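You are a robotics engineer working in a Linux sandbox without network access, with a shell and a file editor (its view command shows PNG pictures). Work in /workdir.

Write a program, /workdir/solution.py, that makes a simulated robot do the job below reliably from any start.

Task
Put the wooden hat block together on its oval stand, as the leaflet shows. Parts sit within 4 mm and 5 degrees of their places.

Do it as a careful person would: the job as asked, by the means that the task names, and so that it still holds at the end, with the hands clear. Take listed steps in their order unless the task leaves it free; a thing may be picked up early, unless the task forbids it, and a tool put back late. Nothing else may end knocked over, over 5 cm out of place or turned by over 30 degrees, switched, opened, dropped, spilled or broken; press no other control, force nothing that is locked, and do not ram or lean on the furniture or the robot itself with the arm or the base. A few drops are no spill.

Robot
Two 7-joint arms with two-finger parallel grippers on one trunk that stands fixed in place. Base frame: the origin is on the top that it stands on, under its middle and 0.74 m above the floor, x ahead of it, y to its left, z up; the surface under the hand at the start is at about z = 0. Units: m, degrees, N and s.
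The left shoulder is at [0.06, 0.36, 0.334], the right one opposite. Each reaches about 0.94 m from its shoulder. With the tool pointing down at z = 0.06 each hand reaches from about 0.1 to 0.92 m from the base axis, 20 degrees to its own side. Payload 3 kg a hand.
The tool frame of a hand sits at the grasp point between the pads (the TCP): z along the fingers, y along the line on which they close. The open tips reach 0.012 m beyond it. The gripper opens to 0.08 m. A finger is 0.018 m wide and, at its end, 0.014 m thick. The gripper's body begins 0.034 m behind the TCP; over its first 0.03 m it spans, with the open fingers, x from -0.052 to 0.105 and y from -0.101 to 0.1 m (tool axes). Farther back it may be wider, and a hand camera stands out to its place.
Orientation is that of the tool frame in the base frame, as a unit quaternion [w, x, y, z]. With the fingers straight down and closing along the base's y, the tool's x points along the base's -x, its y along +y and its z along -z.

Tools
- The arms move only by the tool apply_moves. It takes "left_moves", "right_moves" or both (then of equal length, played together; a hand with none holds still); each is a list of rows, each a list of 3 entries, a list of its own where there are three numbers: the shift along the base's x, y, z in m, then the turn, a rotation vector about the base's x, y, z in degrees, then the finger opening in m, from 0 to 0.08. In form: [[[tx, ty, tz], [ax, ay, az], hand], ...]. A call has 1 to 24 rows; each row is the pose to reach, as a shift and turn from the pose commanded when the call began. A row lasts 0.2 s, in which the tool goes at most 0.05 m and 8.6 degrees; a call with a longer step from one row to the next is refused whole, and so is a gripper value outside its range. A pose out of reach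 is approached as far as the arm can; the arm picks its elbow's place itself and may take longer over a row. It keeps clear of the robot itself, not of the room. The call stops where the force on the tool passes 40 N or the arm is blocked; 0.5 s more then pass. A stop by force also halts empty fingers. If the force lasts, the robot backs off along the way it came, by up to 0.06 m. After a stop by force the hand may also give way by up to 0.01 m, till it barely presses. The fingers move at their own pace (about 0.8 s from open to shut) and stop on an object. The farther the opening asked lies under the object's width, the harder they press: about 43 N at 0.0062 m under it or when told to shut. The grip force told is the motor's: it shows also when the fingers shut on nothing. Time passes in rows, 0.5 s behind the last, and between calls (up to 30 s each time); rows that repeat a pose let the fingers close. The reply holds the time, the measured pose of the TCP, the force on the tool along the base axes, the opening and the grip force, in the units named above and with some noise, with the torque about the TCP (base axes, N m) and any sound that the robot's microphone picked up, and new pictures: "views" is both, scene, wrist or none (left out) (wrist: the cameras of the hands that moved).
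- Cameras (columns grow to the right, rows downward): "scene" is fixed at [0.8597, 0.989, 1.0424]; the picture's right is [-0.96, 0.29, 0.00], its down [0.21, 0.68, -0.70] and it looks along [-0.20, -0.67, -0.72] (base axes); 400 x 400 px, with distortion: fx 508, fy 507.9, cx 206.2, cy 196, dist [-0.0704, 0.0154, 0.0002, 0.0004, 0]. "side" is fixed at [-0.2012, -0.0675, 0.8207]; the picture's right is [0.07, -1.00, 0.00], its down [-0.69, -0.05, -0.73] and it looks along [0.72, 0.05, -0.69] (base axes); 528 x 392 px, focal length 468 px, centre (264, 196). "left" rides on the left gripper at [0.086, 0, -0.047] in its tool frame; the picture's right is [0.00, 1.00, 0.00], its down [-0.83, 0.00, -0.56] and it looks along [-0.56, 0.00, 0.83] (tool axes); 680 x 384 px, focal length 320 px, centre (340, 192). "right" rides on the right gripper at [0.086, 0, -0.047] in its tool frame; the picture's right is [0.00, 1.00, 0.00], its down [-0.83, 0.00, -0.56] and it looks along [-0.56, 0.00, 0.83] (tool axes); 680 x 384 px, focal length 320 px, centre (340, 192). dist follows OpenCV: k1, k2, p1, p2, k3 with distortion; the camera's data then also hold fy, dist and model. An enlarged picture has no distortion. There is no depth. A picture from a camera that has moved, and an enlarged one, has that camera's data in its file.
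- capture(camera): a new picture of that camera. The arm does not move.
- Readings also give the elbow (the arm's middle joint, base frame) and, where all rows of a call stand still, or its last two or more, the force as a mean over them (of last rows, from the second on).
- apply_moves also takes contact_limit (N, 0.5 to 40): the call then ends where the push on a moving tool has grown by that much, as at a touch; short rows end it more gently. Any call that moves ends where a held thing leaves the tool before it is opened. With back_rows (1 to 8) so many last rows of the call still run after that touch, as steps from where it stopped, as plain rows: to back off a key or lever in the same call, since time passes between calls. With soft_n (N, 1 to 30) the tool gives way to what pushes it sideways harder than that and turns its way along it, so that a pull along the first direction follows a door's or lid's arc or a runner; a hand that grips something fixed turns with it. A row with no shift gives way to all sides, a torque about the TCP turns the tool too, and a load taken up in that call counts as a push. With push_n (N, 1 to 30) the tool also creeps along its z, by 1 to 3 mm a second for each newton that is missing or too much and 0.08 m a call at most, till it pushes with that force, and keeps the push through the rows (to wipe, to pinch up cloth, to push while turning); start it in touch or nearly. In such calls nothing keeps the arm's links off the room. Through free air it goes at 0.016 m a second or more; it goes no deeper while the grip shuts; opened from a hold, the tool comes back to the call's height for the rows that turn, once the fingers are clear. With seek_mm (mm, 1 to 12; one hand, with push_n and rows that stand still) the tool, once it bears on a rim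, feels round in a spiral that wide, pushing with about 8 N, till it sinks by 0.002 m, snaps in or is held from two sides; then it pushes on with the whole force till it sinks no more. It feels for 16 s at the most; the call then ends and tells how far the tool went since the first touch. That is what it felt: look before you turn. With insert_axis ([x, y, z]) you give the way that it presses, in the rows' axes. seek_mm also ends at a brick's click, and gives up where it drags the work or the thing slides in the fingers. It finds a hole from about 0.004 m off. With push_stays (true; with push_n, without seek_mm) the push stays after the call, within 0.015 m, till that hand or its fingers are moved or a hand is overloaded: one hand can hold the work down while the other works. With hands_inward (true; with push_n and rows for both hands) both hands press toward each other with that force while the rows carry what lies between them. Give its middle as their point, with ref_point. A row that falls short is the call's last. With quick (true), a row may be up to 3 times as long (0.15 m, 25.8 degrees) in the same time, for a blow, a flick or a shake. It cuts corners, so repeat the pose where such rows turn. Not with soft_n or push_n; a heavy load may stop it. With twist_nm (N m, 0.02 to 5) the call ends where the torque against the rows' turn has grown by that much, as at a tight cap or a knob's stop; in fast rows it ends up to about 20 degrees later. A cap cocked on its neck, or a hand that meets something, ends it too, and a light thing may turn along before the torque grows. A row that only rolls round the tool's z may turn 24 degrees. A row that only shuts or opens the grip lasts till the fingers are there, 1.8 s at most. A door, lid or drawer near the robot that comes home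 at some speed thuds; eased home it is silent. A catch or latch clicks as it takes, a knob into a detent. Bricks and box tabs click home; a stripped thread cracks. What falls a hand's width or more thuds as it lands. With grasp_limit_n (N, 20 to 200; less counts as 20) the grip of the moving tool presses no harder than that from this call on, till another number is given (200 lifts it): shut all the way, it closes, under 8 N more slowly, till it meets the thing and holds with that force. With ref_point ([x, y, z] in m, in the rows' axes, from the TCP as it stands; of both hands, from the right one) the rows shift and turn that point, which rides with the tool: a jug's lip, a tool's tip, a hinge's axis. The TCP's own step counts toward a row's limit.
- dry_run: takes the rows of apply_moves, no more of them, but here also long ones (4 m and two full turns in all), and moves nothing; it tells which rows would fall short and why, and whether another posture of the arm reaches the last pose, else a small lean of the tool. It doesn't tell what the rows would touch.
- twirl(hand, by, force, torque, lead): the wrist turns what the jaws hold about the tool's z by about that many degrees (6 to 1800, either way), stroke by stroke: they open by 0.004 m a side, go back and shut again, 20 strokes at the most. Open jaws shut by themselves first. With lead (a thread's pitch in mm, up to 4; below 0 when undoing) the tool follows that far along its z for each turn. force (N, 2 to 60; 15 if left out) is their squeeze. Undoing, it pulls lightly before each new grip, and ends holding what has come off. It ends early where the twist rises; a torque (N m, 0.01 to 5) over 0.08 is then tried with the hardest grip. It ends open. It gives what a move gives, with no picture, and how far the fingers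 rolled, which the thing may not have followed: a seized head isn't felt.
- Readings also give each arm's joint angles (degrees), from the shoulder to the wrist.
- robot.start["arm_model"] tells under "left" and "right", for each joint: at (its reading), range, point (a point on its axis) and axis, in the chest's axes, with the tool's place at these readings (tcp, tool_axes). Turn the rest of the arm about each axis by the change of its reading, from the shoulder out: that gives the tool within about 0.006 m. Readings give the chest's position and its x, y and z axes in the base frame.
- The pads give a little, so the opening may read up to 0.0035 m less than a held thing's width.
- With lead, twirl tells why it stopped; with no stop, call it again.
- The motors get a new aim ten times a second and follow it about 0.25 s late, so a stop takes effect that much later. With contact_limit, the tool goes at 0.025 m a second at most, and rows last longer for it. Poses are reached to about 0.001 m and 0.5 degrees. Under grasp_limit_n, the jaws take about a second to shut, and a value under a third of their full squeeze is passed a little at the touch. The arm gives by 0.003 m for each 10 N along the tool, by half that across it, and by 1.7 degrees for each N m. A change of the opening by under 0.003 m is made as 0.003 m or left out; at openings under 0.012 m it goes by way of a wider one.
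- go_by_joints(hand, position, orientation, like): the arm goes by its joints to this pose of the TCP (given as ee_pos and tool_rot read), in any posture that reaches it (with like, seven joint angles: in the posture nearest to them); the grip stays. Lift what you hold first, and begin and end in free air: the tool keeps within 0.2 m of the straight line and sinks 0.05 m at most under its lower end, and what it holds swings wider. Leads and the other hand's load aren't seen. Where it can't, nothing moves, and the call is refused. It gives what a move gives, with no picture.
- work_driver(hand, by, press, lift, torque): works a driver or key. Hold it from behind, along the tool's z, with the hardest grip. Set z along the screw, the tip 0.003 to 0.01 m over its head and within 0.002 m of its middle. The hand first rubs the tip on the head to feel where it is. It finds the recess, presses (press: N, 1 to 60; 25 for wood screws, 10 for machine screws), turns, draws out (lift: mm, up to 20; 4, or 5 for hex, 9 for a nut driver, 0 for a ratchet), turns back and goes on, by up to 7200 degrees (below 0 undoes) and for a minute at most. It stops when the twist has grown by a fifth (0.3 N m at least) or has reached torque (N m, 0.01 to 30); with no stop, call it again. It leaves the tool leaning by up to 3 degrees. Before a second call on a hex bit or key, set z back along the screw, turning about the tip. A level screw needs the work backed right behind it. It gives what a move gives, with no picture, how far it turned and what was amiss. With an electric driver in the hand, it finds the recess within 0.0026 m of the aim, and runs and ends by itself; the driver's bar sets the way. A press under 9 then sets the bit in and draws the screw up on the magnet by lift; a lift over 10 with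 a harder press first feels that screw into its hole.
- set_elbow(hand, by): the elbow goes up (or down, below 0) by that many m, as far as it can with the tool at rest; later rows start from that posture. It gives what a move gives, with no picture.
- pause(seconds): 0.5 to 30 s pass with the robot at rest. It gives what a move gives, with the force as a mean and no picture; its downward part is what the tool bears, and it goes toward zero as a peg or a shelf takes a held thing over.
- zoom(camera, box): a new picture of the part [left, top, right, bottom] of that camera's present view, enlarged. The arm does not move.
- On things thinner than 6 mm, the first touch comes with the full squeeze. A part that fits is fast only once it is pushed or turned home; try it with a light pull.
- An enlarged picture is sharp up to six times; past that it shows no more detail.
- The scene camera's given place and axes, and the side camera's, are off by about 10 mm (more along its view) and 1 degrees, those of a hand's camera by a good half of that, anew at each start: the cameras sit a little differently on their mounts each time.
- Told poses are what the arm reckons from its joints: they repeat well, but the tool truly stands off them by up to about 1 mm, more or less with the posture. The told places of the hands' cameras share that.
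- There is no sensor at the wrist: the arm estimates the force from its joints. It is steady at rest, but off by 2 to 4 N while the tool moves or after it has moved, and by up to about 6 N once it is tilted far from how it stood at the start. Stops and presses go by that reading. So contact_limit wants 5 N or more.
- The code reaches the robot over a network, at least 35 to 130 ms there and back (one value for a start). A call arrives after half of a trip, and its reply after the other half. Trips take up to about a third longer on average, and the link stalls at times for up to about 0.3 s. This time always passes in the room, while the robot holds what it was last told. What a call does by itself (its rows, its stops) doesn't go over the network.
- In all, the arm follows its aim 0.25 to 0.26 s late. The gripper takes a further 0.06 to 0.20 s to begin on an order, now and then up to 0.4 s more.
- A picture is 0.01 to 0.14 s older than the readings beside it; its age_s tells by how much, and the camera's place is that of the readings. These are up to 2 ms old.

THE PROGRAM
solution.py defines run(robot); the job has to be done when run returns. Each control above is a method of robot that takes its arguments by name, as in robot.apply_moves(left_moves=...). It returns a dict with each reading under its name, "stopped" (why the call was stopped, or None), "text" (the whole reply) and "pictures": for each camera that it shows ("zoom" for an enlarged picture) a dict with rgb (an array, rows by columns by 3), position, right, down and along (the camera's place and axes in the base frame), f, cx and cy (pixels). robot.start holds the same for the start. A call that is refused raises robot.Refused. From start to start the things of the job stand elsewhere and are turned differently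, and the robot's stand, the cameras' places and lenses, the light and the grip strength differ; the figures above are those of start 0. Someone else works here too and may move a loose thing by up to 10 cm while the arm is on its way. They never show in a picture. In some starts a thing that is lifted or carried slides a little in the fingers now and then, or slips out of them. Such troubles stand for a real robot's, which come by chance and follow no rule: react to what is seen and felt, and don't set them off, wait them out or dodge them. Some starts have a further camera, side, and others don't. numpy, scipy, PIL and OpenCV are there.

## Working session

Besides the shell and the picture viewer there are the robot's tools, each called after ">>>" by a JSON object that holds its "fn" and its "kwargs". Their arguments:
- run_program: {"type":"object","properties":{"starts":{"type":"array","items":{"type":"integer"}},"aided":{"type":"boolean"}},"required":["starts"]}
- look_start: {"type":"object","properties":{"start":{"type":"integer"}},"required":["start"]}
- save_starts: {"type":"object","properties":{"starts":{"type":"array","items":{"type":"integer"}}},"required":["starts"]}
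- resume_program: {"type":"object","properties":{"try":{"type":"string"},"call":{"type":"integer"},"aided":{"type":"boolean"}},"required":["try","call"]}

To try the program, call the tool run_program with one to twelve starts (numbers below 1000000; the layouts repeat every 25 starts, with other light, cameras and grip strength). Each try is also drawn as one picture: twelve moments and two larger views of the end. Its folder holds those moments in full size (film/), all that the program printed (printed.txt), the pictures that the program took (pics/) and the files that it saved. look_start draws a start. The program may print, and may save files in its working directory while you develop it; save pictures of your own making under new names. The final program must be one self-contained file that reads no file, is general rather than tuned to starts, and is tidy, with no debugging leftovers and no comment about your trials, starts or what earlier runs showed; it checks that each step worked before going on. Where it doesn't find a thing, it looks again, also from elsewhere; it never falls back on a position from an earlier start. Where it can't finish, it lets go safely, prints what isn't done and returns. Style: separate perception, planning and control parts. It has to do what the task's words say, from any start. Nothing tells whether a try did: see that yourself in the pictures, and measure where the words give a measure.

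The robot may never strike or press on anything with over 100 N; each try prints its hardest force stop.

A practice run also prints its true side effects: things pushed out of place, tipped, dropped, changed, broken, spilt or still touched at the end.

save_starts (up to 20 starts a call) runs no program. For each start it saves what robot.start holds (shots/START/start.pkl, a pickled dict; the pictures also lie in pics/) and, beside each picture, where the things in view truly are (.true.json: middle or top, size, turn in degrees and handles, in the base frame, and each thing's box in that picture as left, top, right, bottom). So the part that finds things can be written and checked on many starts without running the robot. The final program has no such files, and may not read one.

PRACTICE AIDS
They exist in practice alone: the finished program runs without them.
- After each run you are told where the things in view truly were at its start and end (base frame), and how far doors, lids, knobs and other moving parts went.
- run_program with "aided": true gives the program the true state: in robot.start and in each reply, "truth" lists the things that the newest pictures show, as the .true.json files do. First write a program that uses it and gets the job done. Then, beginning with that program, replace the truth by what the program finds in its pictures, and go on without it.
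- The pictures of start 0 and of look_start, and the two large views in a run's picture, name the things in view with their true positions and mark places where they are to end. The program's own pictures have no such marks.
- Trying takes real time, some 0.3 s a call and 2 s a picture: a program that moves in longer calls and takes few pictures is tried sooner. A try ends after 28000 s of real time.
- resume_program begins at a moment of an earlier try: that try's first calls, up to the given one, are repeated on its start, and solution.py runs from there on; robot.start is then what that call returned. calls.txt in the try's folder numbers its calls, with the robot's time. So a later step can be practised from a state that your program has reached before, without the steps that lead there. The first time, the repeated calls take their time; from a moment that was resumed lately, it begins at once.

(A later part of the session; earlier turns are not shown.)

```bash
cd /workdir; cat src/d_righting.py
```

```text
# ======================================================================================
# Planning: what the jaws can't take is pushed with the shut fingertips. A long piece on its
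# side is too wide for them: it goes with its foot against the board's edge, and up over that
# ======================================================================================

@dataclass(eq=False)
class Push:
    """The poses that a part goes through, and for each way of pointing the shut fingers, those of the tool.

    The tool's poses from the level one on are the arc that tips the part up, if the push ends with that.
    """
    motion: np.ndarray
    tools: np.ndarray
    level: int

    @property
    def tips_up(self):
        return self.tools.shape[1] > self.level


@dataclass
class Stroke:
    """A push as one arm is to make it, and where that leaves the part."""
    hand: str
    posture: np.ndarray
    tools: np.ndarray
    arc: np.ndarray
    result: np.ndarray


class Resting:
    """A part in one way of resting, and how a fingertip can push it.

    Its poses are those of a level frame on the floor under its centre of mass.
    A spot to push on is the heading of the push, and how far to the left of the centre of mass it acts.
    """

    RUN_UP = 0.012
    OVERRUN = 0.005
    FIST = Gripper.points(0.0)
    POINTINGS = [turn(Z, bearing) @ turn(Y, lean) @ turn(Z, roll) @ TOOL_DOWN for roll in range(0, 360, 30)
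                 for bearing, lean in [(0, 0), *itertools.product(range(0, 360, 45), (18, 34, 50))]]

    def __init__(self, shape, rest, height, spots):
        """Takes the part's pose in that frame, and the height and the spots to push at."""
        self.rest, self.height, self.spots = rest, height, spots
        self.solid = Solid(apply(rest, shape.corners))
        self.skin = self.solid.skin(0.015)
        self.base = self.skin[self.skin[:, 2] < BOARD_TOP + 0.002]

    def _touching(self, T, ahead):
        """The tool brought up to the part from behind T; None unless a finger's back meets it, clear of the pads."""
        T = shifted(T, -0.15 * ahead)
        T = shifted(T, min(self.solid.entry(apply(T, self.FIST), ahead), 0.3) * ahead)
        gaps = self.solid.distance(apply(T, self.FIST))
        pads, body = np.abs(self.FIST[:, 1]) < 0.0075, self.FIST[:, 2] < -0.03
        return T if gaps[pads].min() > 0.0015 and gaps[body].min() > 0.004 else None

    def _fingertip(self, T, ahead):
        """The foremost and lowest point of the fingers, in the tool's frame."""
        tips = self.FIST[self.FIST[:, 2] > 0.011]
        reach = apply(T, tips) @ (ahead - Z)
        return tips[reach > reach.max() - 0.001].mean(0)

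    @cached_property
    def touches(self):
        touches = {}
        for bearing, side in self.spots:
            ahead, left = turn(Z, bearing)[:3, :2].T
            point = side * left + self.height * Z
            tools = [shifted(T, point - apply(T, self._fingertip(T, ahead))) for T in self.POINTINGS]
            tools = [self._touching(T, ahead) for T in tools if apply(T, self.FIST)[:, 2].min() > 0.004]
            touches[bearing, side] = np.reshape([T for T in tools if T is not None], (-1, 4, 4))
        return touches

    def push(self, spot, motion, touches=None, beyond=OVERRUN):
        """The tool runs up to the spot, goes along with the part, and a little beyond."""
        ahead = turn(Z, spot[0])[:3, 0]
        path = np.array([pose(-self.RUN_UP * ahead), *motion, motion[-1] @ pose(beyond * ahead)])
        return Push(np.array(motion), path @ (self.touches[spot] if touches is None else touches)[:, None], len(path))


class Lying(Resting):
    """The long piece on its flat or its curved side, with its frame's x toward its foot."""

    FOOT = 0.048
    FEEL = 0.011
    TIPPINGS = np.linspace(0, 84, 13)
    CROWN = (0, 0)
    SPOTS = [CROWN, (0, -0.035), (0, 0.035), (90, 0), (-90, 0), *((180, y) for y in (0, -0.02, 0.02, -0.055, 0.055))]

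    def __init__(self, up, height, gyration):
        """Takes the way that its curved side faces, the height to push at, and how widely its weight is spread."""
        super().__init__(LONG, pose((self.FOOT, 0, LONG.high[1]), np.c_[-up * Y, up * Z, -X]), height, self.SPOTS)
        self.gyration = gyration

    @cached_property
    def slides(self):
        """A push beside the centre of mass turns the piece about a point on the other side of it."""
        pushes = []
        for (bearing, side), length in itertools.product(self.spots, (0.025, 0.06)):
            left = turn(Z, bearing)[:3, 1]
            pivot = -self.gyration ** 2 / (side or 1e-5) * left
            lever = self.touches[bearing, side][:, :2, 3].mean(0) - pivot[:2]
            angle = np.degrees(length / np.linalg.norm(lever)) * np.sign(pivot @ left)
            pushes.append(self.push((bearing, side), [spun(np.eye(4), pivot, a) for a in np.linspace(0, angle, 4)]))
        return pushes

    @cached_property
    def tipping(self):
        return np.array([spun(np.eye(4), self.FOOT * X + BOARD_TOP * Z, angle, Y) for angle in self.TIPPINGS])

    def _arc(self, first):
        """The fingertip lifts the crown round, while the tool leans ahead as little as will keep the pads clear."""
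        tip = apply(first, self._fingertip(first, X))
        for lean in range(0, 61, 10):
            turns = self.TIPPINGS * (lean / self.TIPPINGS[-1] - 1)
            touching = (self._touching(spun(first, tip, angle, Y), X) for angle in turns[::-1])
            touching = list(itertools.takewhile(lambda T: T is not None, touching))
            if len(touching) == len(turns):
                return self.tipping @ touching[::-1]
        return None

    @cached_property
    def arcs(self):
        return np.array([path for path in map(self._arc, self.touches[self.CROWN]) if path is not None])

    def tip_up(self, motion):
        """A push on the crown that brings the foot flush with the edge, and then tips the piece up."""
        push, flush = self.push(self.CROWN, motion, self.arcs[:, 0], self.FEEL), motion[-1]
        return Push(np.vstack([motion, flush @ self.tipping]), np.hstack([push.tools, flush @ self.arcs]), push.level)


class Pusher:
    """Tells which pushes a part has room for, and how an arm can make them."""

    COARSE_FIST = thinned(Resting.FIST, 0.012)

    def __init__(self, planner, part, resting):
        self.planner, self.scene, self.part, self.resting = planner, planner.scene, part, resting
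        self.rooms = {hand: planner.router.room(hand, (part,), other_at_home=True) for hand in HANDS}
        self.obstacles = Room([thing for thing in self.scene.found() if thing not in (part, self.scene.board)],
                              [MAST] + [Solid(planner.router.body.clouds(hand)[0]) for hand in HANDS])

    def _on_board(self, points):
        """How far inside the board's outline the points are."""
        return (BOARD.high[:2] - np.abs(apply(inverse(self.scene.board.pose), points)[..., :2])).min(-1)

    def _has_way(self, start, push):
        """Whether the part stays on the table, meets nothing, and doesn't have to climb onto the board."""
        poses = start @ push.motion
        gaps = self.obstacles.clearance_at(shifted(poses, 0.008 * Z), self.resting.skin)
        overlaps = np.array([self._on_board(apply(T, self.resting.base)).max() for T in poses])
        if self._on_board(start[:3, 3]) < 0 and overlaps.max() > max(overlaps[0], 0) + 0.006 and not push.tips_up:
            return False
        overhangs = self.scene.table.distance(poses[:, :3, 3])
        return gaps.min() > min(0.005, gaps[0] - 0.001) and overhangs[-1] < max(-0.08, overhangs[0] - 0.01)

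    def _stroke(self, start, push):
        """The easiest way for an arm to make the push, or None."""
        if not len(push.tools) or not self._has_way(start, push):
            return None
        paths, options = start @ push.tools, []
        for hand in HANDS:
            gaps = self.rooms[hand].clearance_at(paths[:, [0, -1]], self.COARSE_FIST).reshape(-1, 2).min(1)
            clear = paths[gaps > 0.003]
            costs = self.planner.reach_costs(hand, clear[:, [0, -1]]).reshape(-1, 2).sum(1) if len(clear) else []
            options += [(cost + path[0, 2, 2], hand, path) for cost, path in zip(costs, clear) if cost < np.inf]
        for _, hand, path in sorted(options, key=lambda option: option[0])[:10]:
            way = [*self.planner.approach(path[0]), *path, *self.planner.approach(path[-1])[::-1]]
            chain, room = self.planner.chains[hand], self.rooms[hand]
            (q,), _ = chain.postures(way[0])
            if (room.clearance_at(in_steps(way), Resting.FIST).min() > 0.003
                    and self.planner.strain_along(chain, q, way, room) < Planner.MOST_STRAIN):
                return Stroke(hand, q, *np.split(path, [push.level]), start @ push.motion[-1] @ self.resting.rest)
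        return None


class Nudger(Pusher):
    """Pushes a part that the jaws can't get at straight ahead, to where it can best be taken."""

    SPOTS = [(bearing, 0) for bearing in range(0, 360, 30)]
    MOST_NUDGES = 6

    def __init__(self, planner, part):
        middle, floor = apply(part.pose, part.shape.core[0]), apply(part.pose, part.shape.corners)[:, 2].min()
        self.start = pose([*middle[:2], floor]) @ turn(Z, heading(min(part.pose[:3, :3].T, key=lambda a: abs(a[2]))))
        super().__init__(planner, part, Resting(part.shape, inverse(self.start) @ part.pose, 0.022, self.SPOTS))

    def next_stroke(self):
        self.planner.grudges["nudges", self.part] += 1
        if self.planner.grudges["nudges", self.part] > self.MOST_NUDGES:
            return None
        pushes = [self.resting.push(spot, [pose(d * turn(Z, spot[0])[:3, 0]) for d in np.linspace(0, length, 5)])
                  for spot in self.SPOTS for length in (0.04, 0.09)]
        strokes = [stroke for push in pushes if (stroke := self._stroke(self.start, push))]
        return min(strokes, key=self._awkwardness, default=None)

    def _awkwardness(self, stroke):
        """The cost of the third best way to take the part afterward; without three, how near other things are."""
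        room = Room([thing for thing in self.scene.found() if thing is not self.part])
        costs = sorted(cost for cost, _, _ in self.planner.picks(self.part.shape, stroke.result, room))
        gap = self.obstacles.clearance(stroke.result[None, None, :3, 3], 0.15)[0]
        return costs[2] if len(costs) > 2 else 20 - len(costs) - gap


class Righter(Pusher):
    """Searches for the fewest pushes that stand a lying long piece on the board."""

    FLAT_DOWN, CURVE_DOWN = Lying(1, 0.016, 0.05), Lying(-1, 0.03, 0.028)
    MOST_TRIALS = 400

    def __init__(self, planner, part):
        super().__init__(planner, part, self.FLAT_DOWN if part.pose[2, 1] > 0 else self.CURVE_DOWN)
        self.start = self._settled(pose(apply(part.pose, Lying.FOOT * Z)) @ turn(Z, heading(-part.pose[:3, 2])))
        halves = np.tile(BOARD.high[:2], 2)
        self.edges = [(self.scene.board.pose @ turn(Z, 90 * i) @ pose(-halves[i] * X), halves[i - 1]) for i in range(4)]

    @staticmethod
    def is_lying(part):
        return part.shape is LONG and part.pose is not None and abs(part.pose[2, 1]) > 0.8

    def _settled(self, T):
        return shifted(T, (BOARD_TOP * (self._on_board(T[:3, 3]) > 0) - T[2, 3]) * Z)

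    def _dockings(self, start):
        """With its foot near an edge, the push that brings it flush; a short one can tip the piece up too."""
        for edge, half in self.edges:
            local = inverse(edge) @ start
            yaw = heading(local[:3, 0])
            corner = apply(local, (Lying.FOOT, -np.sign(yaw) * self.resting.base[:, 1].max(), 0))
            gap = -corner[0] / np.cos(np.radians(yaw))
            touching = local @ pose(gap * X)
            flush = spun(touching, corner + gap * local[:3, 0], -yaw)
            if abs(yaw) < 25 and -0.004 < gap < 0.06 and abs(flush[1, 3]) < half - 0.04:
                motion = inverse(local) @ [local, touching, flush]
                yield self.resting.push(Lying.CROWN, motion)
                if abs(yaw) < 8 and gap < 0.015:
                    yield self.resting.tip_up(motion)

    def _berths(self, edge, half):
        """The poses against one of the board's edges from which the piece can be tipped up."""
        poses = [edge @ pose((-Lying.FOOT, y, 0)) for y in np.arange(0.05 - half, half - 0.04, 0.03)]
        tip_up = self.resting.tip_up([np.eye(4)])
        return [T for T in poses if gap_between(T, self.start)[0] < 0.45 and self._stroke(T, tip_up)]

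    @staticmethod
    def _to_go(T, berths):
        return min(distance + angle / 900 for distance, angle in (gap_between(T, berth) for berth in berths))

    @staticmethod
    def _cell(T):
        return (*np.round(T[:3, 3] / 0.012), round(heading(T[:3, 0]) / 8))

    def next_stroke(self):
        """The first push toward the nearest edge to tip the piece up at; edges that it had no way to come last."""
        grudges = self.planner.grudges
        edges = {i: berths for i, edge in enumerate(self.edges) if (berths := self._berths(*edge))}
        for i in sorted(edges, key=lambda i: (grudges["edge", i], self._to_go(self.start, edges[i]))):
            if stroke := self._first_stroke(edges[i]):
                return stroke
            grudges["edge", i] += 1
        return None

    def _first_stroke(self, berths):
        """The first push of the best series; one that was made twice from the same place isn't tried again."""
        order, seen, frontier, grudges = itertools.count(), set(), [], self.planner.grudges

        def branch(start, pushes_so_far, first):
            for push in [*self._dockings(start), *self.resting.slides]:
                guess = -np.inf if push.tips_up else pushes_so_far + 35 * self._to_go(start @ push.motion[-1], berths)
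                heapq.heappush(frontier, (guess, next(order), start, push, pushes_so_far + 1, first))

        branch(self.start, 0, None)
        for _ in range(self.MOST_TRIALS):
            if not frontier:
                break
            _, _, start, push, count, first = heapq.heappop(frontier)
            end = start @ push.motion[-1]
            cell, step = (self._cell(end), push.level), (self._cell(start), self._cell(end))
            if cell not in seen and grudges[step] < 2 and (stroke := self._stroke(start, push)):
                first = first or (stroke, step)
                if push.tips_up:
                    grudges[first[1]] += 1
                    return first[0]
                seen.add(cell)
                branch(self._settled(end), count, first)
        return None
```

```bash
cd /workdir; cat src/d_planning.py src/d_grasps.py
```

```text
# ======================================================================================
# Planning: clearances, routes and viewpoints
# ======================================================================================

TOOL_DOWN = turn(Y, 180)


class Room:
    """The table and all the solids that a moving arm has to keep clear of."""

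    FAR = 0.04

    def __init__(self, things, solids=()):
        self.solids = [(solid, thing.pose) for thing in things for solid in thing.shape.solids]
        self.solids += [(solid, np.eye(4)) for solid in solids]

    def clearance(self, clouds, radii=0.0):
        """For each cloud of points or balls, the least distance to anything, FAR at most."""
        points = clouds.reshape(-1, 3)
        radii = np.broadcast_to(radii, clouds.shape[:2]).ravel()
        gaps = np.minimum(points[:, 2] - radii, self.FAR)
        reach = self.FAR + radii.max()
        for solid, T in self.solids:
            corners = apply(T, solid.corners)
            low, high = corners.min(0) - reach, corners.max(0) + reach
            near = np.flatnonzero(points[:, 2] < high[2])
            near = near[((points[near] > low) & (points[near] < high)).all(1)]
            gaps[near] = np.minimum(gaps[near], solid.distance(apply(inverse(T), points[near])) - radii[near])
        return gaps.reshape(len(clouds), -1).min(1)

    def clearance_at(self, poses, points):
        """The clearance of one rigid cloud at each of the poses."""
        poses = np.reshape(poses, (-1, 4, 4))
        return self.clearance(points @ poses[:, :3, :3].transpose(0, 2, 1) + poses[:, None, :3, 3])

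    def hides(self, eye, points):
        hidden = np.zeros(len(points), bool)
        for solid, T in self.solids:
            hidden |= solid.hides(apply(inverse(T), eye), apply(inverse(T), points), -0.001)
        return hidden


def viewpoint(eye, target, facing):
    """The tool pose whose camera looks from eye at target, with the picture's lower edge toward a heading."""
    along = unit(np.subtract(target, eye))
    right = unit(np.cross(turn(Z, facing)[:3, 0] + 0.5 * Z, along))
    return pose(eye, np.c_[right, np.cross(along, right), along]) @ inverse(CAMERA_ON_TOOL)


def mirrored(hand, point):
    return np.multiply(point, [1, 1 if hand == "left" else -1, 1])


def survey_poses(hand, again=False):
    """Views from high up that cover this hand's side of the table; again, from other places."""
    views = [((0.42, 0.46, 0.54), (0.62, 0.42, 0), 0), ((0.38, 0.12, 0.54), (0.58, 0.18, 0), 25),
             ((0.62, 0.16, 0.54), (0.26, 0.16, 0), -165), ((0.56, 0.62, 0.52), (0.48, 0.36, 0), -95)]
    if again:
        views = [((0.36, 0.50, 0.58), (0.44, 0.36, 0), -60), ((0.72, 0.34, 0.52), (0.40, 0.34, 0), -150),
                 ((0.55, 0.02, 0.56), (0.55, 0.34, 0), 70), ((0.42, 0.25, 0.58), (0.70, 0.25, 0), 0)]
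    side = mirrored(hand, Y)[1]
    return [viewpoint(mirrored(hand, eye), mirrored(hand, target), side * facing) for eye, target, facing in views]


def in_steps(poses, length=0.02, degrees=10.0):
    """The straight lines through the poses, cut into steps; without the first pose."""
    path = []
    for start, goal in zip(poses, poses[1:]):
        distance, angle = gap_between(start, goal)
        count = max(int(np.ceil(max(distance / length, angle / degrees))), 1)
        path += [between(start, goal, (i + 1) / count) for i in range(count)]
    return path


class Router:
    """Finds postures and routes for the arms as they stand, among the things as they are believed to lie."""

    ROUTE_GAP = 0.025
    DETOURS = [(x, y, z) for z in (0, 0.12) for x in (0, -0.12, 0.12) for y in (0, -0.15, 0.15) if x or y]
    COARSE_GRIPPER = thinned(Gripper.points(FULL_OPENING), 0.02)

    def __init__(self, body, scene):
        self.body, self.scene = body, scene
        self.homes = {hand: chain.postures(pose(mirrored(hand, (0.4, 0.52, 0.42))) @ TOOL_DOWN)[0][0]
                      for hand, chain in body.chains.items()}

    def room(self, hand, without=(), other_at_home=False):
        idle = other(hand)
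        clouds = self.body.chains[idle].clouds(self.homes[idle], FULL_OPENING) if other_at_home else self.body.clouds(idle)
        return Room([thing for thing in self.scene.found() if thing not in without],
                    [MAST] + [Solid(cloud) for cloud in clouds[:5] + [np.vstack(clouds[5:])]])

    def clearance(self, hand, q, room):
        """The clearance of the whole arm in each posture."""
        chain = self.body.chains[hand]
        return np.minimum(room.clearance(*chain.balls(q)), room.clearance_at(chain.forward(q)[2], self.COARSE_GRIPPER))

    def route(self, hand, goal):
        """Postures that lead to the goal through free air, or None."""
        chain, start, room = self.body.chains[hand], self.body.joints(hand), self.room(hand)
        ends = chain.forward([start, goal])[2]
        routes = [[goal]]
        for rise in (0.08, 0.2):
            (above_start, above_goal), _ = chain.follow([start, goal], shifted(ends, rise * Z))
            routes += [[above_goal, goal], [above_start, goal], [above_start, above_goal, goal]]
        routes += [[self.homes[hand], goal], [above_start, self.homes[hand], above_goal, goal]]
        detours, reached = chain.follow(start, [shifted(ends[0], shift) for shift in self.DETOURS], rounds=20)
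        routes += [[detour, *rest, goal] for rest in ([], [above_goal]) for detour in detours[reached]]
        needed = min(self.ROUTE_GAP, self.clearance(hand, np.array([start, goal]), room).min() - 0.002)
        lowest = min(*ends[:, 2, 3], 0.3) - 0.02
        for route in routes:
            path = np.vstack([np.linspace(a, b, int(np.abs(b - a).max() / 4) + 2) for a, b in zip([start] + route, route)])
            if chain.forward(path)[2][:, 2, 3].min() > lowest and self.clearance(hand, path, room).min() > needed:
                return route
        return None

    def watching(self, hand, points):
        """Postures, the best first, in which this hand's camera sees the points crosswise to the other one's."""
        chain, target = self.body.chains[hand], points.mean(0)
        eyes = np.array([target + distance * (turn(Z, bearing) @ turn(Y, -rise))[:3, 0]
                         for distance in (0.36, 0.46) for rise in (35, 48) for bearing in range(0, 360, 15)])
        q, reached = chain.postures([viewpoint(eye, target, heading(target - eye)) for eye in eyes])
        clouds, room = self.body.clouds(other(hand)), self.room(hand)
        sinking = Room([], [Solid(np.vstack([cloud + 0.07 * Z, cloud - 0.12 * Z])) for cloud in clouds])
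        usable = reached & (chain.strain(q) < 0.7)
        usable &= np.minimum(self.clearance(hand, q, room), self.clearance(hand, q, sinking)) > 0.035
        screens = Room([self.scene.leaflet] if self.scene.leaflet.pose is not None else [], map(Solid, clouds))
        other_view = unit(self.body.tool(other(hand))[:3, 0] * [1, 1, 0])
        costs = [abs(unit((eye - target) * [1, 1, 0]) @ other_view) + 3 * screens.hides(eye, points).mean()
                 + 2 * np.linalg.norm(eye - target) + eye[2] for eye in eyes[usable]]
        return q[usable][np.argsort(costs + 0.5 * chain.strain(q[usable]))]


class Load:
    """A part in the fingers, and the clear paths for the tool that carries it."""

    GAP = 0.018

    def __init__(self, hold, room):
        shape, to_part = hold.part.shape, inverse(hold.grasp)
        self.room, self.corners = room, apply(to_part, shape.corners)
        self.points = np.vstack([apply(to_part, shape.skin), thinned(Gripper.points(hold.planned.width), 0.015)])

    def bottom(self, tool):
        return apply(tool, self.corners)[:, 2].min()

    def at_height(self, tool, height):
        return shifted(tool, (height - self.bottom(tool)) * Z)

    def clearance(self, path):
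        return self.room.clearance_at([path[0], *in_steps(path, 0.025, 12)], self.points).min()

    def level_paths(self, start, end):
        """Paths that rise at the start, each no higher than it must, turning either way round; with their costs."""
        first = max(self.bottom(start) + 0.02 * (self.bottom(start) < 0.06), self.bottom(end) + 0.012)
        for long_way in (False, True):
            for height in np.r_[first + np.arange(0, 0.12, 0.015), 0.24, 0.3]:
                up = self.at_height(start, height)
                twist = twist_between(up, self.at_height(end, height))
                if long_way:
                    twist[3:] *= 1 - 2 * np.pi / max(np.linalg.norm(twist[3:]), 1e-3)
                if np.linalg.norm(twist[3:]) > 4.8:
                    break
                path = [nudged(up, share * twist) for share in (0, 1 / 3, 2 / 3, 1)]
                if self.clearance(path) > self.GAP:
                    yield 0.3 * long_way + 2 * (height - first), path
                    break

    def low_paths(self, start, end, level, stages, risks):
        """Paths that go just over the board to a stage, turn there like the level path if they can, and only then rise.

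        Those that leave the least to be done high up come first.
        """
        low = self.at_height(start, max(self.bottom(start), BOARD_TOP + self.GAP + 0.002))
        gap, angle = min(self.GAP, self.clearance([low]) - 0.002), gap_between(level[0], level[-1])[1]
        if gap < 0.006 or level[0][2, 3] < low[2, 3] + 0.015:
            return
        options = [(risk, stage, level) for risk, stage in zip(risks, stages)]
        options += [(risk + angle / 400, stage, level[:1]) for risk, stage in zip(risks, stages)]
        for risk, stage, turning in sorted(options, key=lambda option: option[0]):
            there = [pose([*stage[:2], low[2, 3]], T[:3, :3]) for T in turning]
            if risk > risks[0] + angle / 400 - 0.01:
                return
            if self.clearance(there[:1]) > gap and self.clearance([low, *there]) > gap:
                yield from ([low, *there, *rest] for _, rest in self.level_paths(there[-1], end))


@dataclass
class Transfer:
    hand: str
    part: Estimate
    grasp: Grasp
    goal: Goal
    posture: np.ndarray = None


class Planner:
    """Chooses which part goes where, in which hand and by which grasp."""

    BACK_OFF = np.array([pose(-distance * Z) for distance in (0, 0.008, 0.02, 0.04, 0.06)])
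    HOVER_HEIGHT = 0.21
    LEAST_REACH = 0.32
    LEAST_GAP = 0.0012
    MOST_STRAIN = 0.88

    def __init__(self, router, assembly):
        self.router, self.assembly, self.scene, self.chains = router, assembly, router.scene, router.body.chains
        self.grudges = Counter()

    def approach(self, tool):
        """The tool high over a grasp, with its wrist well off the shoulders, and then in line with it."""
        ready = tool @ self.BACK_OFF[-1]
        hover = shifted(ready, max(self.HOVER_HEIGHT - ready[2, 3], 0.02) * Z)
        for chain in self.chains.values():
            away = (apply(hover, -0.2 * Z) - chain.shoulder) * [1, 1, 0]
            hover = shifted(hover, max(self.LEAST_REACH - np.linalg.norm(away), 0) * unit(away))
        return hover, ready

    def crowding(self, room, tool, grasp, way=()):
        """From zero for a gripper with room on its way to or from a grasp, to infinite where it would hit."""
        gaps = room.clearance_at(tool @ self.BACK_OFF, grasp.points)
        path = in_steps([*way, tool, *self.approach(tool)[::-1]], 0.03)
        if gaps.min() < self.LEAST_GAP or room.clearance_at(path, grasp.points).min() < self.LEAST_GAP:
            return np.inf
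        return 4 * np.mean(np.clip(1 - gaps / 0.012, 0, 1) ** 2)

    def is_free(self, goal, part, without=()):
        loose = [thing for thing in self.assembly.loose() if thing.pose is not None and thing not in (part, *without)]
        poses = shifted(self.assembly.way(goal), 0.004 * Z)
        return Room(loose).clearance_at(poses, part.shape.skin).min() > 0.003

    def board_points(self, margin):
        grid = itertools.product(*(np.linspace(-h, h, int(2 * h / 0.035) + 1) for h in BOARD.high[:2] - margin))
        return apply(self.scene.board.pose, [(x, y, BOARD_TOP) for x, y in grid])

    def spots(self, part):
        """Places on the board with the most room round them, where the part could stand for a while."""
        if self.scene.board.pose is None:
            return []
        room = np.vstack([apply(thing.pose, thing.shape.skin) for thing in self.scene.found()
                          if thing not in (part, self.scene.board)])
        margin = np.linalg.norm(part.shape.corners[:, :2], axis=1).max() + 0.008
        points = self.board_points(margin)
        space = np.minimum(cKDTree(room[:, :2]).query(points[:, :2])[0], 0.145 + margin)
        merits, chosen = space - 0.1 * np.linalg.norm(points - part.pose[:3, 3], axis=1), []
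        while len(chosen) < 6 and merits.max() > -1:
            chosen.append(points[merits.argmax()])
            merits[np.linalg.norm(points - chosen[-1], axis=1) < 0.07] = -1
        return [Goal(part.shape, pose(point) @ turn(Z, yaw), on_stand=False) for point in chosen for yaw in range(0, 360, 30)
                if self._stands_clear(part, pose(point) @ turn(Z, yaw), room)]

    @staticmethod
    def _stands_clear(part, T, room):
        near = room[np.linalg.norm((room - T[:3, 3])[:, :2], axis=1) < 0.2] * [1, 1, 0] + (T[2, 3] + 0.005) * Z
        return not len(near) or part.shape.distance(apply(inverse(T), near)).min() > 0.025

    def carry(self, hand, q, start, hold, goal, room, most_strain=MOST_STRAIN):
        """The best path that takes a part from the tool's start to above the goal, and its cost."""
        way = self.assembly.way(goal) @ hold.grasp
        least, best = np.inf, None
        for cost, path in Load(hold, room).level_paths(start, way[0]):
            strain = self.strain_along(self.chains[hand], q, [start] + path + list(way), room)
            if strain < most_strain and cost + strain ** 2 < least:
                least, best = cost + strain ** 2, path
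                if strain < 0.4:
                    break
        return least, best

    @staticmethod
    def strain_along(chain, q, poses, room):
        """The worst strain of an arm that follows the poses; infinite where it can't, or would hit something."""
        postures = []
        for T in in_steps(poses, 0.06, 20):
            (q,), (reached,) = chain.follow(q, T, rounds=4)
            if not reached:
                return np.inf
            postures.append(q)
        return chain.strain(np.array(postures)).max() if room.clearance(*chain.balls(postures)).min() > 0.008 else np.inf

    def reach_costs(self, hand, tools):
        q, reached = self.chains[hand].postures(tools)
        strain = self.chains[hand].strain(q)
        return np.where(reached & (strain < self.MOST_STRAIN), 2 * strain ** 2, np.inf)

    def picks(self, shape, T, room):
        """The hands and grasps that can take a part of that shape at T, each with its cost."""
        grasps = [grasp for grasp in GRASPS[shape] if (T @ grasp.pose)[2, 2] < -0.5]
        costs = {grasp: grasp.cost + self.crowding(room, T @ grasp.pose, grasp) for grasp in grasps}
        grasps = [grasp for grasp in grasps if costs[grasp] < np.inf]
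        for hand in HANDS if grasps else []:
            reach_costs = self.reach_costs(hand, [T @ grasp.pose for grasp in grasps])
            yield from ((costs[grasp] + cost, hand, grasp) for grasp, cost in zip(grasps, reach_costs) if cost < np.inf)

    def _options(self, part, goals, without):
        """Transfers of the part whose two ends can be reached, each with the least that it will cost."""
        room = Room([thing for thing in self.scene.found() if thing not in (part, *without)])
        goals = [goal for goal in goals if self.is_free(goal, part, without)]
        for pick_cost, hand, grasp in self.picks(part.shape, part.pose, room) if goals else []:
            ends = [self.assembly.way(goal)[-1] @ grasp.pose for goal in goals]
            for goal, end, place_cost in zip(goals, ends, self.reach_costs(hand, ends)):
                distance, angle = gap_between(part.pose @ grasp.pose, end)
                cost = pick_cost + place_cost + distance + angle / 400 + self.grudges[hand, grasp] + self.grudges[part]
                if cost < np.inf:
                    yield cost, Transfer(hand, part, grasp, goal)

    def _checked_cost(self, transfer, room, limit):
        """What a transfer costs beyond its two ends' reach; infinite if it can't be done for less than the limit."""
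        hand, part, grasp = transfer.hand, transfer.part, transfer.grasp
        way, pick = self.assembly.way(transfer.goal) @ grasp.pose, part.pose @ grasp.pose
        cost = self.crowding(room, way[-1], grasp, way[:-1])
        if cost >= limit:
            return np.inf
        chain, (hover, ready) = self.chains[hand], self.approach(pick)
        transfer.posture = chain.postures(hover)[0][0]
        strain = self.strain_along(chain, transfer.posture, [hover, ready, pick], room)
        if strain > self.MOST_STRAIN or cost + strain ** 2 >= limit:
            return np.inf
        q, hold = chain.follow(transfer.posture, pick)[0][0], Hold(hand, part, grasp.pose, grasp)
        return cost + strain ** 2 + self.carry(hand, q, pick, hold, transfer.goal, room)[0]

    def best_transfer(self, parts, goals_of, without=()):
        options = sorted((option for part in parts for option in self._options(part, goals_of(part), without)),
                         key=lambda option: option[0])
        rooms = {(hand, part): self.router.room(hand, (part, *without), other_at_home=True) for hand in HANDS for part in parts}
        least, best = np.inf, None
        for cost, transfer in options[:200]:
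            if cost + 0.3 >= least:
                break
            cost += self._checked_cost(transfer, rooms[transfer.hand, transfer.part], least - cost)
            if cost < least:
                least, best = cost, transfer
        return best

    def seats(self, part):
        return self.assembly.free_seats(part.shape)

    def next_transfer(self):
        """A due part into its seat, or else to where it can be held better; but first whatever blocks that."""
        due = [part for part in self.assembly.due() if part.pose is not None]
        others = [part for part in self.assembly.loose() if part.pose is not None and part not in due]
        for goals in (self.seats, self.spots):
            if transfer := self.best_transfer(due, goals):
                return transfer
            if others and self.best_transfer(due, goals, others):
                blockers = others
                for part in others:
                    fewer = [blocker for blocker in blockers if blocker is not part]
                    blockers = fewer if fewer and self.best_transfer(due, goals, fewer) else blockers
                if transfer := self.best_transfer(blockers, self.spots):
                    return transfer
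        return None

    def stages(self, start, end):
        """The start and other places to lift a part high at, and their risks: far from the goal or near the table's edge."""
        points = np.vstack([start[:3, 3], *([] if self.scene.board.pose is None else self.board_points(0.02))])
        to_start, to_end = (np.linalg.norm((points - T[:3, 3])[:, :2], axis=1) for T in (start, end))
        return points, to_end + 0.2 * to_start + 1.5 * np.maximum(self.scene.table.distance(points) + 0.2, 0)

    def delivery(self, hold, goals):
        """The first of the goals that the part can be taken to as it is held, and a path there that keeps it low."""
        hand, body = hold.hand, self.router.body
        chain, q, start, room = self.chains[hand], body.joints(hand), body.tool(hand), self.router.room(hand, (hold.part,))
        held = Grasp(hold.grasp, hold.planned.width - 0.005, 0.0)
        for goal in goals:
            way = self.assembly.way(goal) @ hold.grasp
            if self.is_free(goal, hold.part) and self.has_room(room, way, held):
                if level := self.carry(hand, q, start, hold, goal, room, np.inf)[1]:
                    lows = Load(hold, room).low_paths(start, way[0], level, *self.stages(start, way[0]))
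                    easy = (path for path in lows if self.strain_along(chain, q, [start, *path, *way], room) < self.MOST_STRAIN)
                    return goal, next(easy, level)
        return None, None

    @staticmethod
    def has_room(room, way, grasp):
        return room.clearance_at(in_steps(way), grasp.points).min() > -0.002


# ======================================================================================
# Planning: how the parts can be held, and where they are to go
# ======================================================================================

@dataclass(eq=False)
class Grasp:
    """The tool's pose in a part's frame, the part's width there, and how much less good than the best it is."""
    pose: np.ndarray
    width: float
    cost: float

    @property
    def entering(self):
        return min(self.width + 0.014, FULL_OPENING)

    @property
    def leaving(self):
        return min(self.width + 0.009, FULL_OPENING)

    @cached_property
    def points(self):
        return Gripper.points(self.entering)


def grasps_on(shape, point, closing, width, leans, give, cost=0.0):
    """Grasps from above that lean about the closing axis, each as deep as it can go; up to give over the point."""
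    upright = pose(point, np.c_[np.cross(closing, -Z), closing, -Z])
    fingers, body = np.vstack(Gripper.fingers(FULL_OPENING)), np.vstack(Gripper.BODY)
    for lean, flip in itertools.product(leans, (0, 180)):
        for rise in np.arange(0, give + 1e-4, 0.001):
            T = shifted(upright @ turn(Y, lean) @ turn(Z, flip), rise * Z)
            if shape.distance(apply(T, body)).min() > 0.0045 and apply(T, fingers)[:, 2].min() > point[2] - 0.0121:
                yield Grasp(T, width, cost + abs(lean) / 30)
                break


def brim_grasps():
    a, b = np.mean([BRIM_INSIDE, BRIM_OUTSIDE], 0)
    for angle in np.radians(np.arange(-60, 61, 10)):
        across = unit([np.cos(angle) / a, np.sin(angle) / b, 0])
        point = arc(a, b, 0.0145, [angle])[0] - SEATS[BRIM.name]
        yield from grasps_on(BRIM, point, across, 0.042, (0, -15, 15), 0.003, cost=angle ** 2)


def long_grasps():
    yield from grasps_on(LONG, (0, 0, 0.074), Y, 0.05, (0, -9, 9, -18, 18), 0.008)


def short_grasps():
    yield from grasps_on(SHORT, (0, 0, 0.074), X, 0.054, (0, -9, 9), 0.007)
    yield from grasps_on(SHORT, (0, 0, 0.074), Y, 0.05, (0, -15, 15), 0.012, cost=0.5)
    for side in (-1, 1):
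        yield from grasps_on(SHORT, (0, -0.011 * side, 0.07), X, 0.054, (30 * side, 45 * side, 55 * side), 0.012)
        yield from grasps_on(SHORT, (0.006 * side, 0, 0.07), Y, 0.05, (30 * side, 45 * side, 55 * side), 0.015)
        yield from grasps_on(SHORT, (0, -0.005 * side, 0.068), X, 0.054, (70 * side, 83 * side), 0.005)
        yield from grasps_on(SHORT, (0.008 * side, 0, 0.07), Y, 0.05, (70 * side, 83 * side), 0.005)


def key_grasps():
    for yaw in range(0, 180, 30):
        yield from grasps_on(KEY, (0, 0, 0.1185), turn(Z, yaw)[:3, 0], 2 * KNOB_RADIUS, (0, -15, 15), 0.003)
    for side in (-1, 1):
        yield from grasps_on(KEY, (0, -0.012 * side, 0.075), X, 0.072, (35 * side, 45 * side, 55 * side), 0.02)
        yield from grasps_on(KEY, (0.018 * side, 0, 0.075), Y, 0.05, (35 * side, 45 * side, 55 * side), 0.02)
        yield from grasps_on(KEY, (0, -0.007 * side, 0.072), X, 0.072, (70 * side, 83 * side), 0.005)
        yield from grasps_on(KEY, (0.018 * side, 0, 0.072), Y, 0.05, (70 * side, 83 * side), 0.005)


GRASPS = {BRIM: list(brim_grasps()), LONG: list(long_grasps()), SHORT: list(short_grasps()), KEY: list(key_grasps())}


@dataclass
class Hold:
    """A part in a hand, with the tool's pose in the part's frame as last seen."""
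    hand: str
    part: Estimate
    grasp: np.ndarray
    planned: Grasp


@dataclass(eq=False)
class Goal:
    """A place for a part: a seat in the stand's frame, or else a spot on the board in the base frame."""
    shape: Shape
    pose: np.ndarray
    on_stand: bool = True


class Assembly:
    """The hat block's progress, and the way into each seat."""

    # The steps of a part into its seat, in its own frame. Crown pieces go down with room and are then pushed outward.
    WAYS = {BRIM: [(0.003, 0, 0.039), (0.003, 0, 0.0255), (0.0003, 0, 0.0245), (0, 0, 0.002), (0, 0, 0)],
            LONG: [(0, -0.009, 0.04), (0, -0.009, 0.0025), (0, 0.001, 0.002), (0, 0.001, 0)],
            SHORT: [(-0.008, 0, 0.111), (-0.008, 0, 0.0025), (0.001, 0, 0.002), (0.001, 0, 0)],
            KEY: [(0, 0, 0.111), (0, 0, 0.002), (0, 0, 0)]}
    WAY_DOWN = [(0, 0, 0.015), (0, 0, 0)]
    GUIDES = {BRIM: (), LONG: (BRIM,), SHORT: (LONG,), KEY: (LONG, SHORT)}

    def __init__(self, scene):
        self.scene = scene
        self.seats = {shape: [Goal(shape, turn(Z, yaw) @ pose(SEATS[shape.name] + STAND_TOP * Z)) for yaw in (0, 180)]
                      for shape in self.WAYS}

    def misfit(self, part, seat):
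        middle = pose(part.shape.middle)
        return gap_between(part.pose @ middle, self.scene.stand.pose @ seat.pose @ middle)

    def seat_of(self, part):
        if part.pose is not None and self.scene.stand.pose is not None:
            for seat in self.seats[part.shape]:
                distance, angle = self.misfit(part, seat)
                if distance < 0.0035 and angle < 4:
                    return seat
        return None

    def loose(self):
        return [part for part in self.scene.parts if not self.seat_of(part)]

    def due(self):
        """The parts that the leaflet's present step still lacks."""
        loose = self.loose()
        return [part for part in loose if part.shape is loose[0].shape]

    def free_seats(self, shape):
        taken = [self.seat_of(part) for part in self.scene.parts]
        return [seat for seat in self.seats[shape] if seat not in taken]

    def vacancies(self):
        """The seats in which a missing part could be."""
        if self.scene.stand.pose is None:
            return []
        return [Estimate(shape, self.scene.stand.pose @ seat.pose) for shape in self.seats for seat in self.free_seats(shape)
                if any(part.shape is shape and part.pose is None for part in self.scene.parts)]

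    def frame(self, shape):
        """The stand's pose, as it is shown by the seated parts that this shape has to fit between."""
        stand = self.scene.stand.pose
        twists = [twist_between(stand, part.pose @ inverse(seat.pose)) for part in self.scene.parts
                  if part.shape in self.GUIDES[shape] and (seat := self.seat_of(part))]
        return nudged(stand, np.mean(twists or [np.zeros(6)], 0) * [1, 1, 0, 0, 0, 1])

    def way(self, goal):
        """The part's poses from just over the goal down into it."""
        if goal.on_stand:
            return np.array([self.frame(goal.shape) @ goal.pose @ pose(step) for step in self.WAYS[goal.shape]])
        return np.array([shifted(goal.pose, step) for step in self.WAY_DOWN])
```

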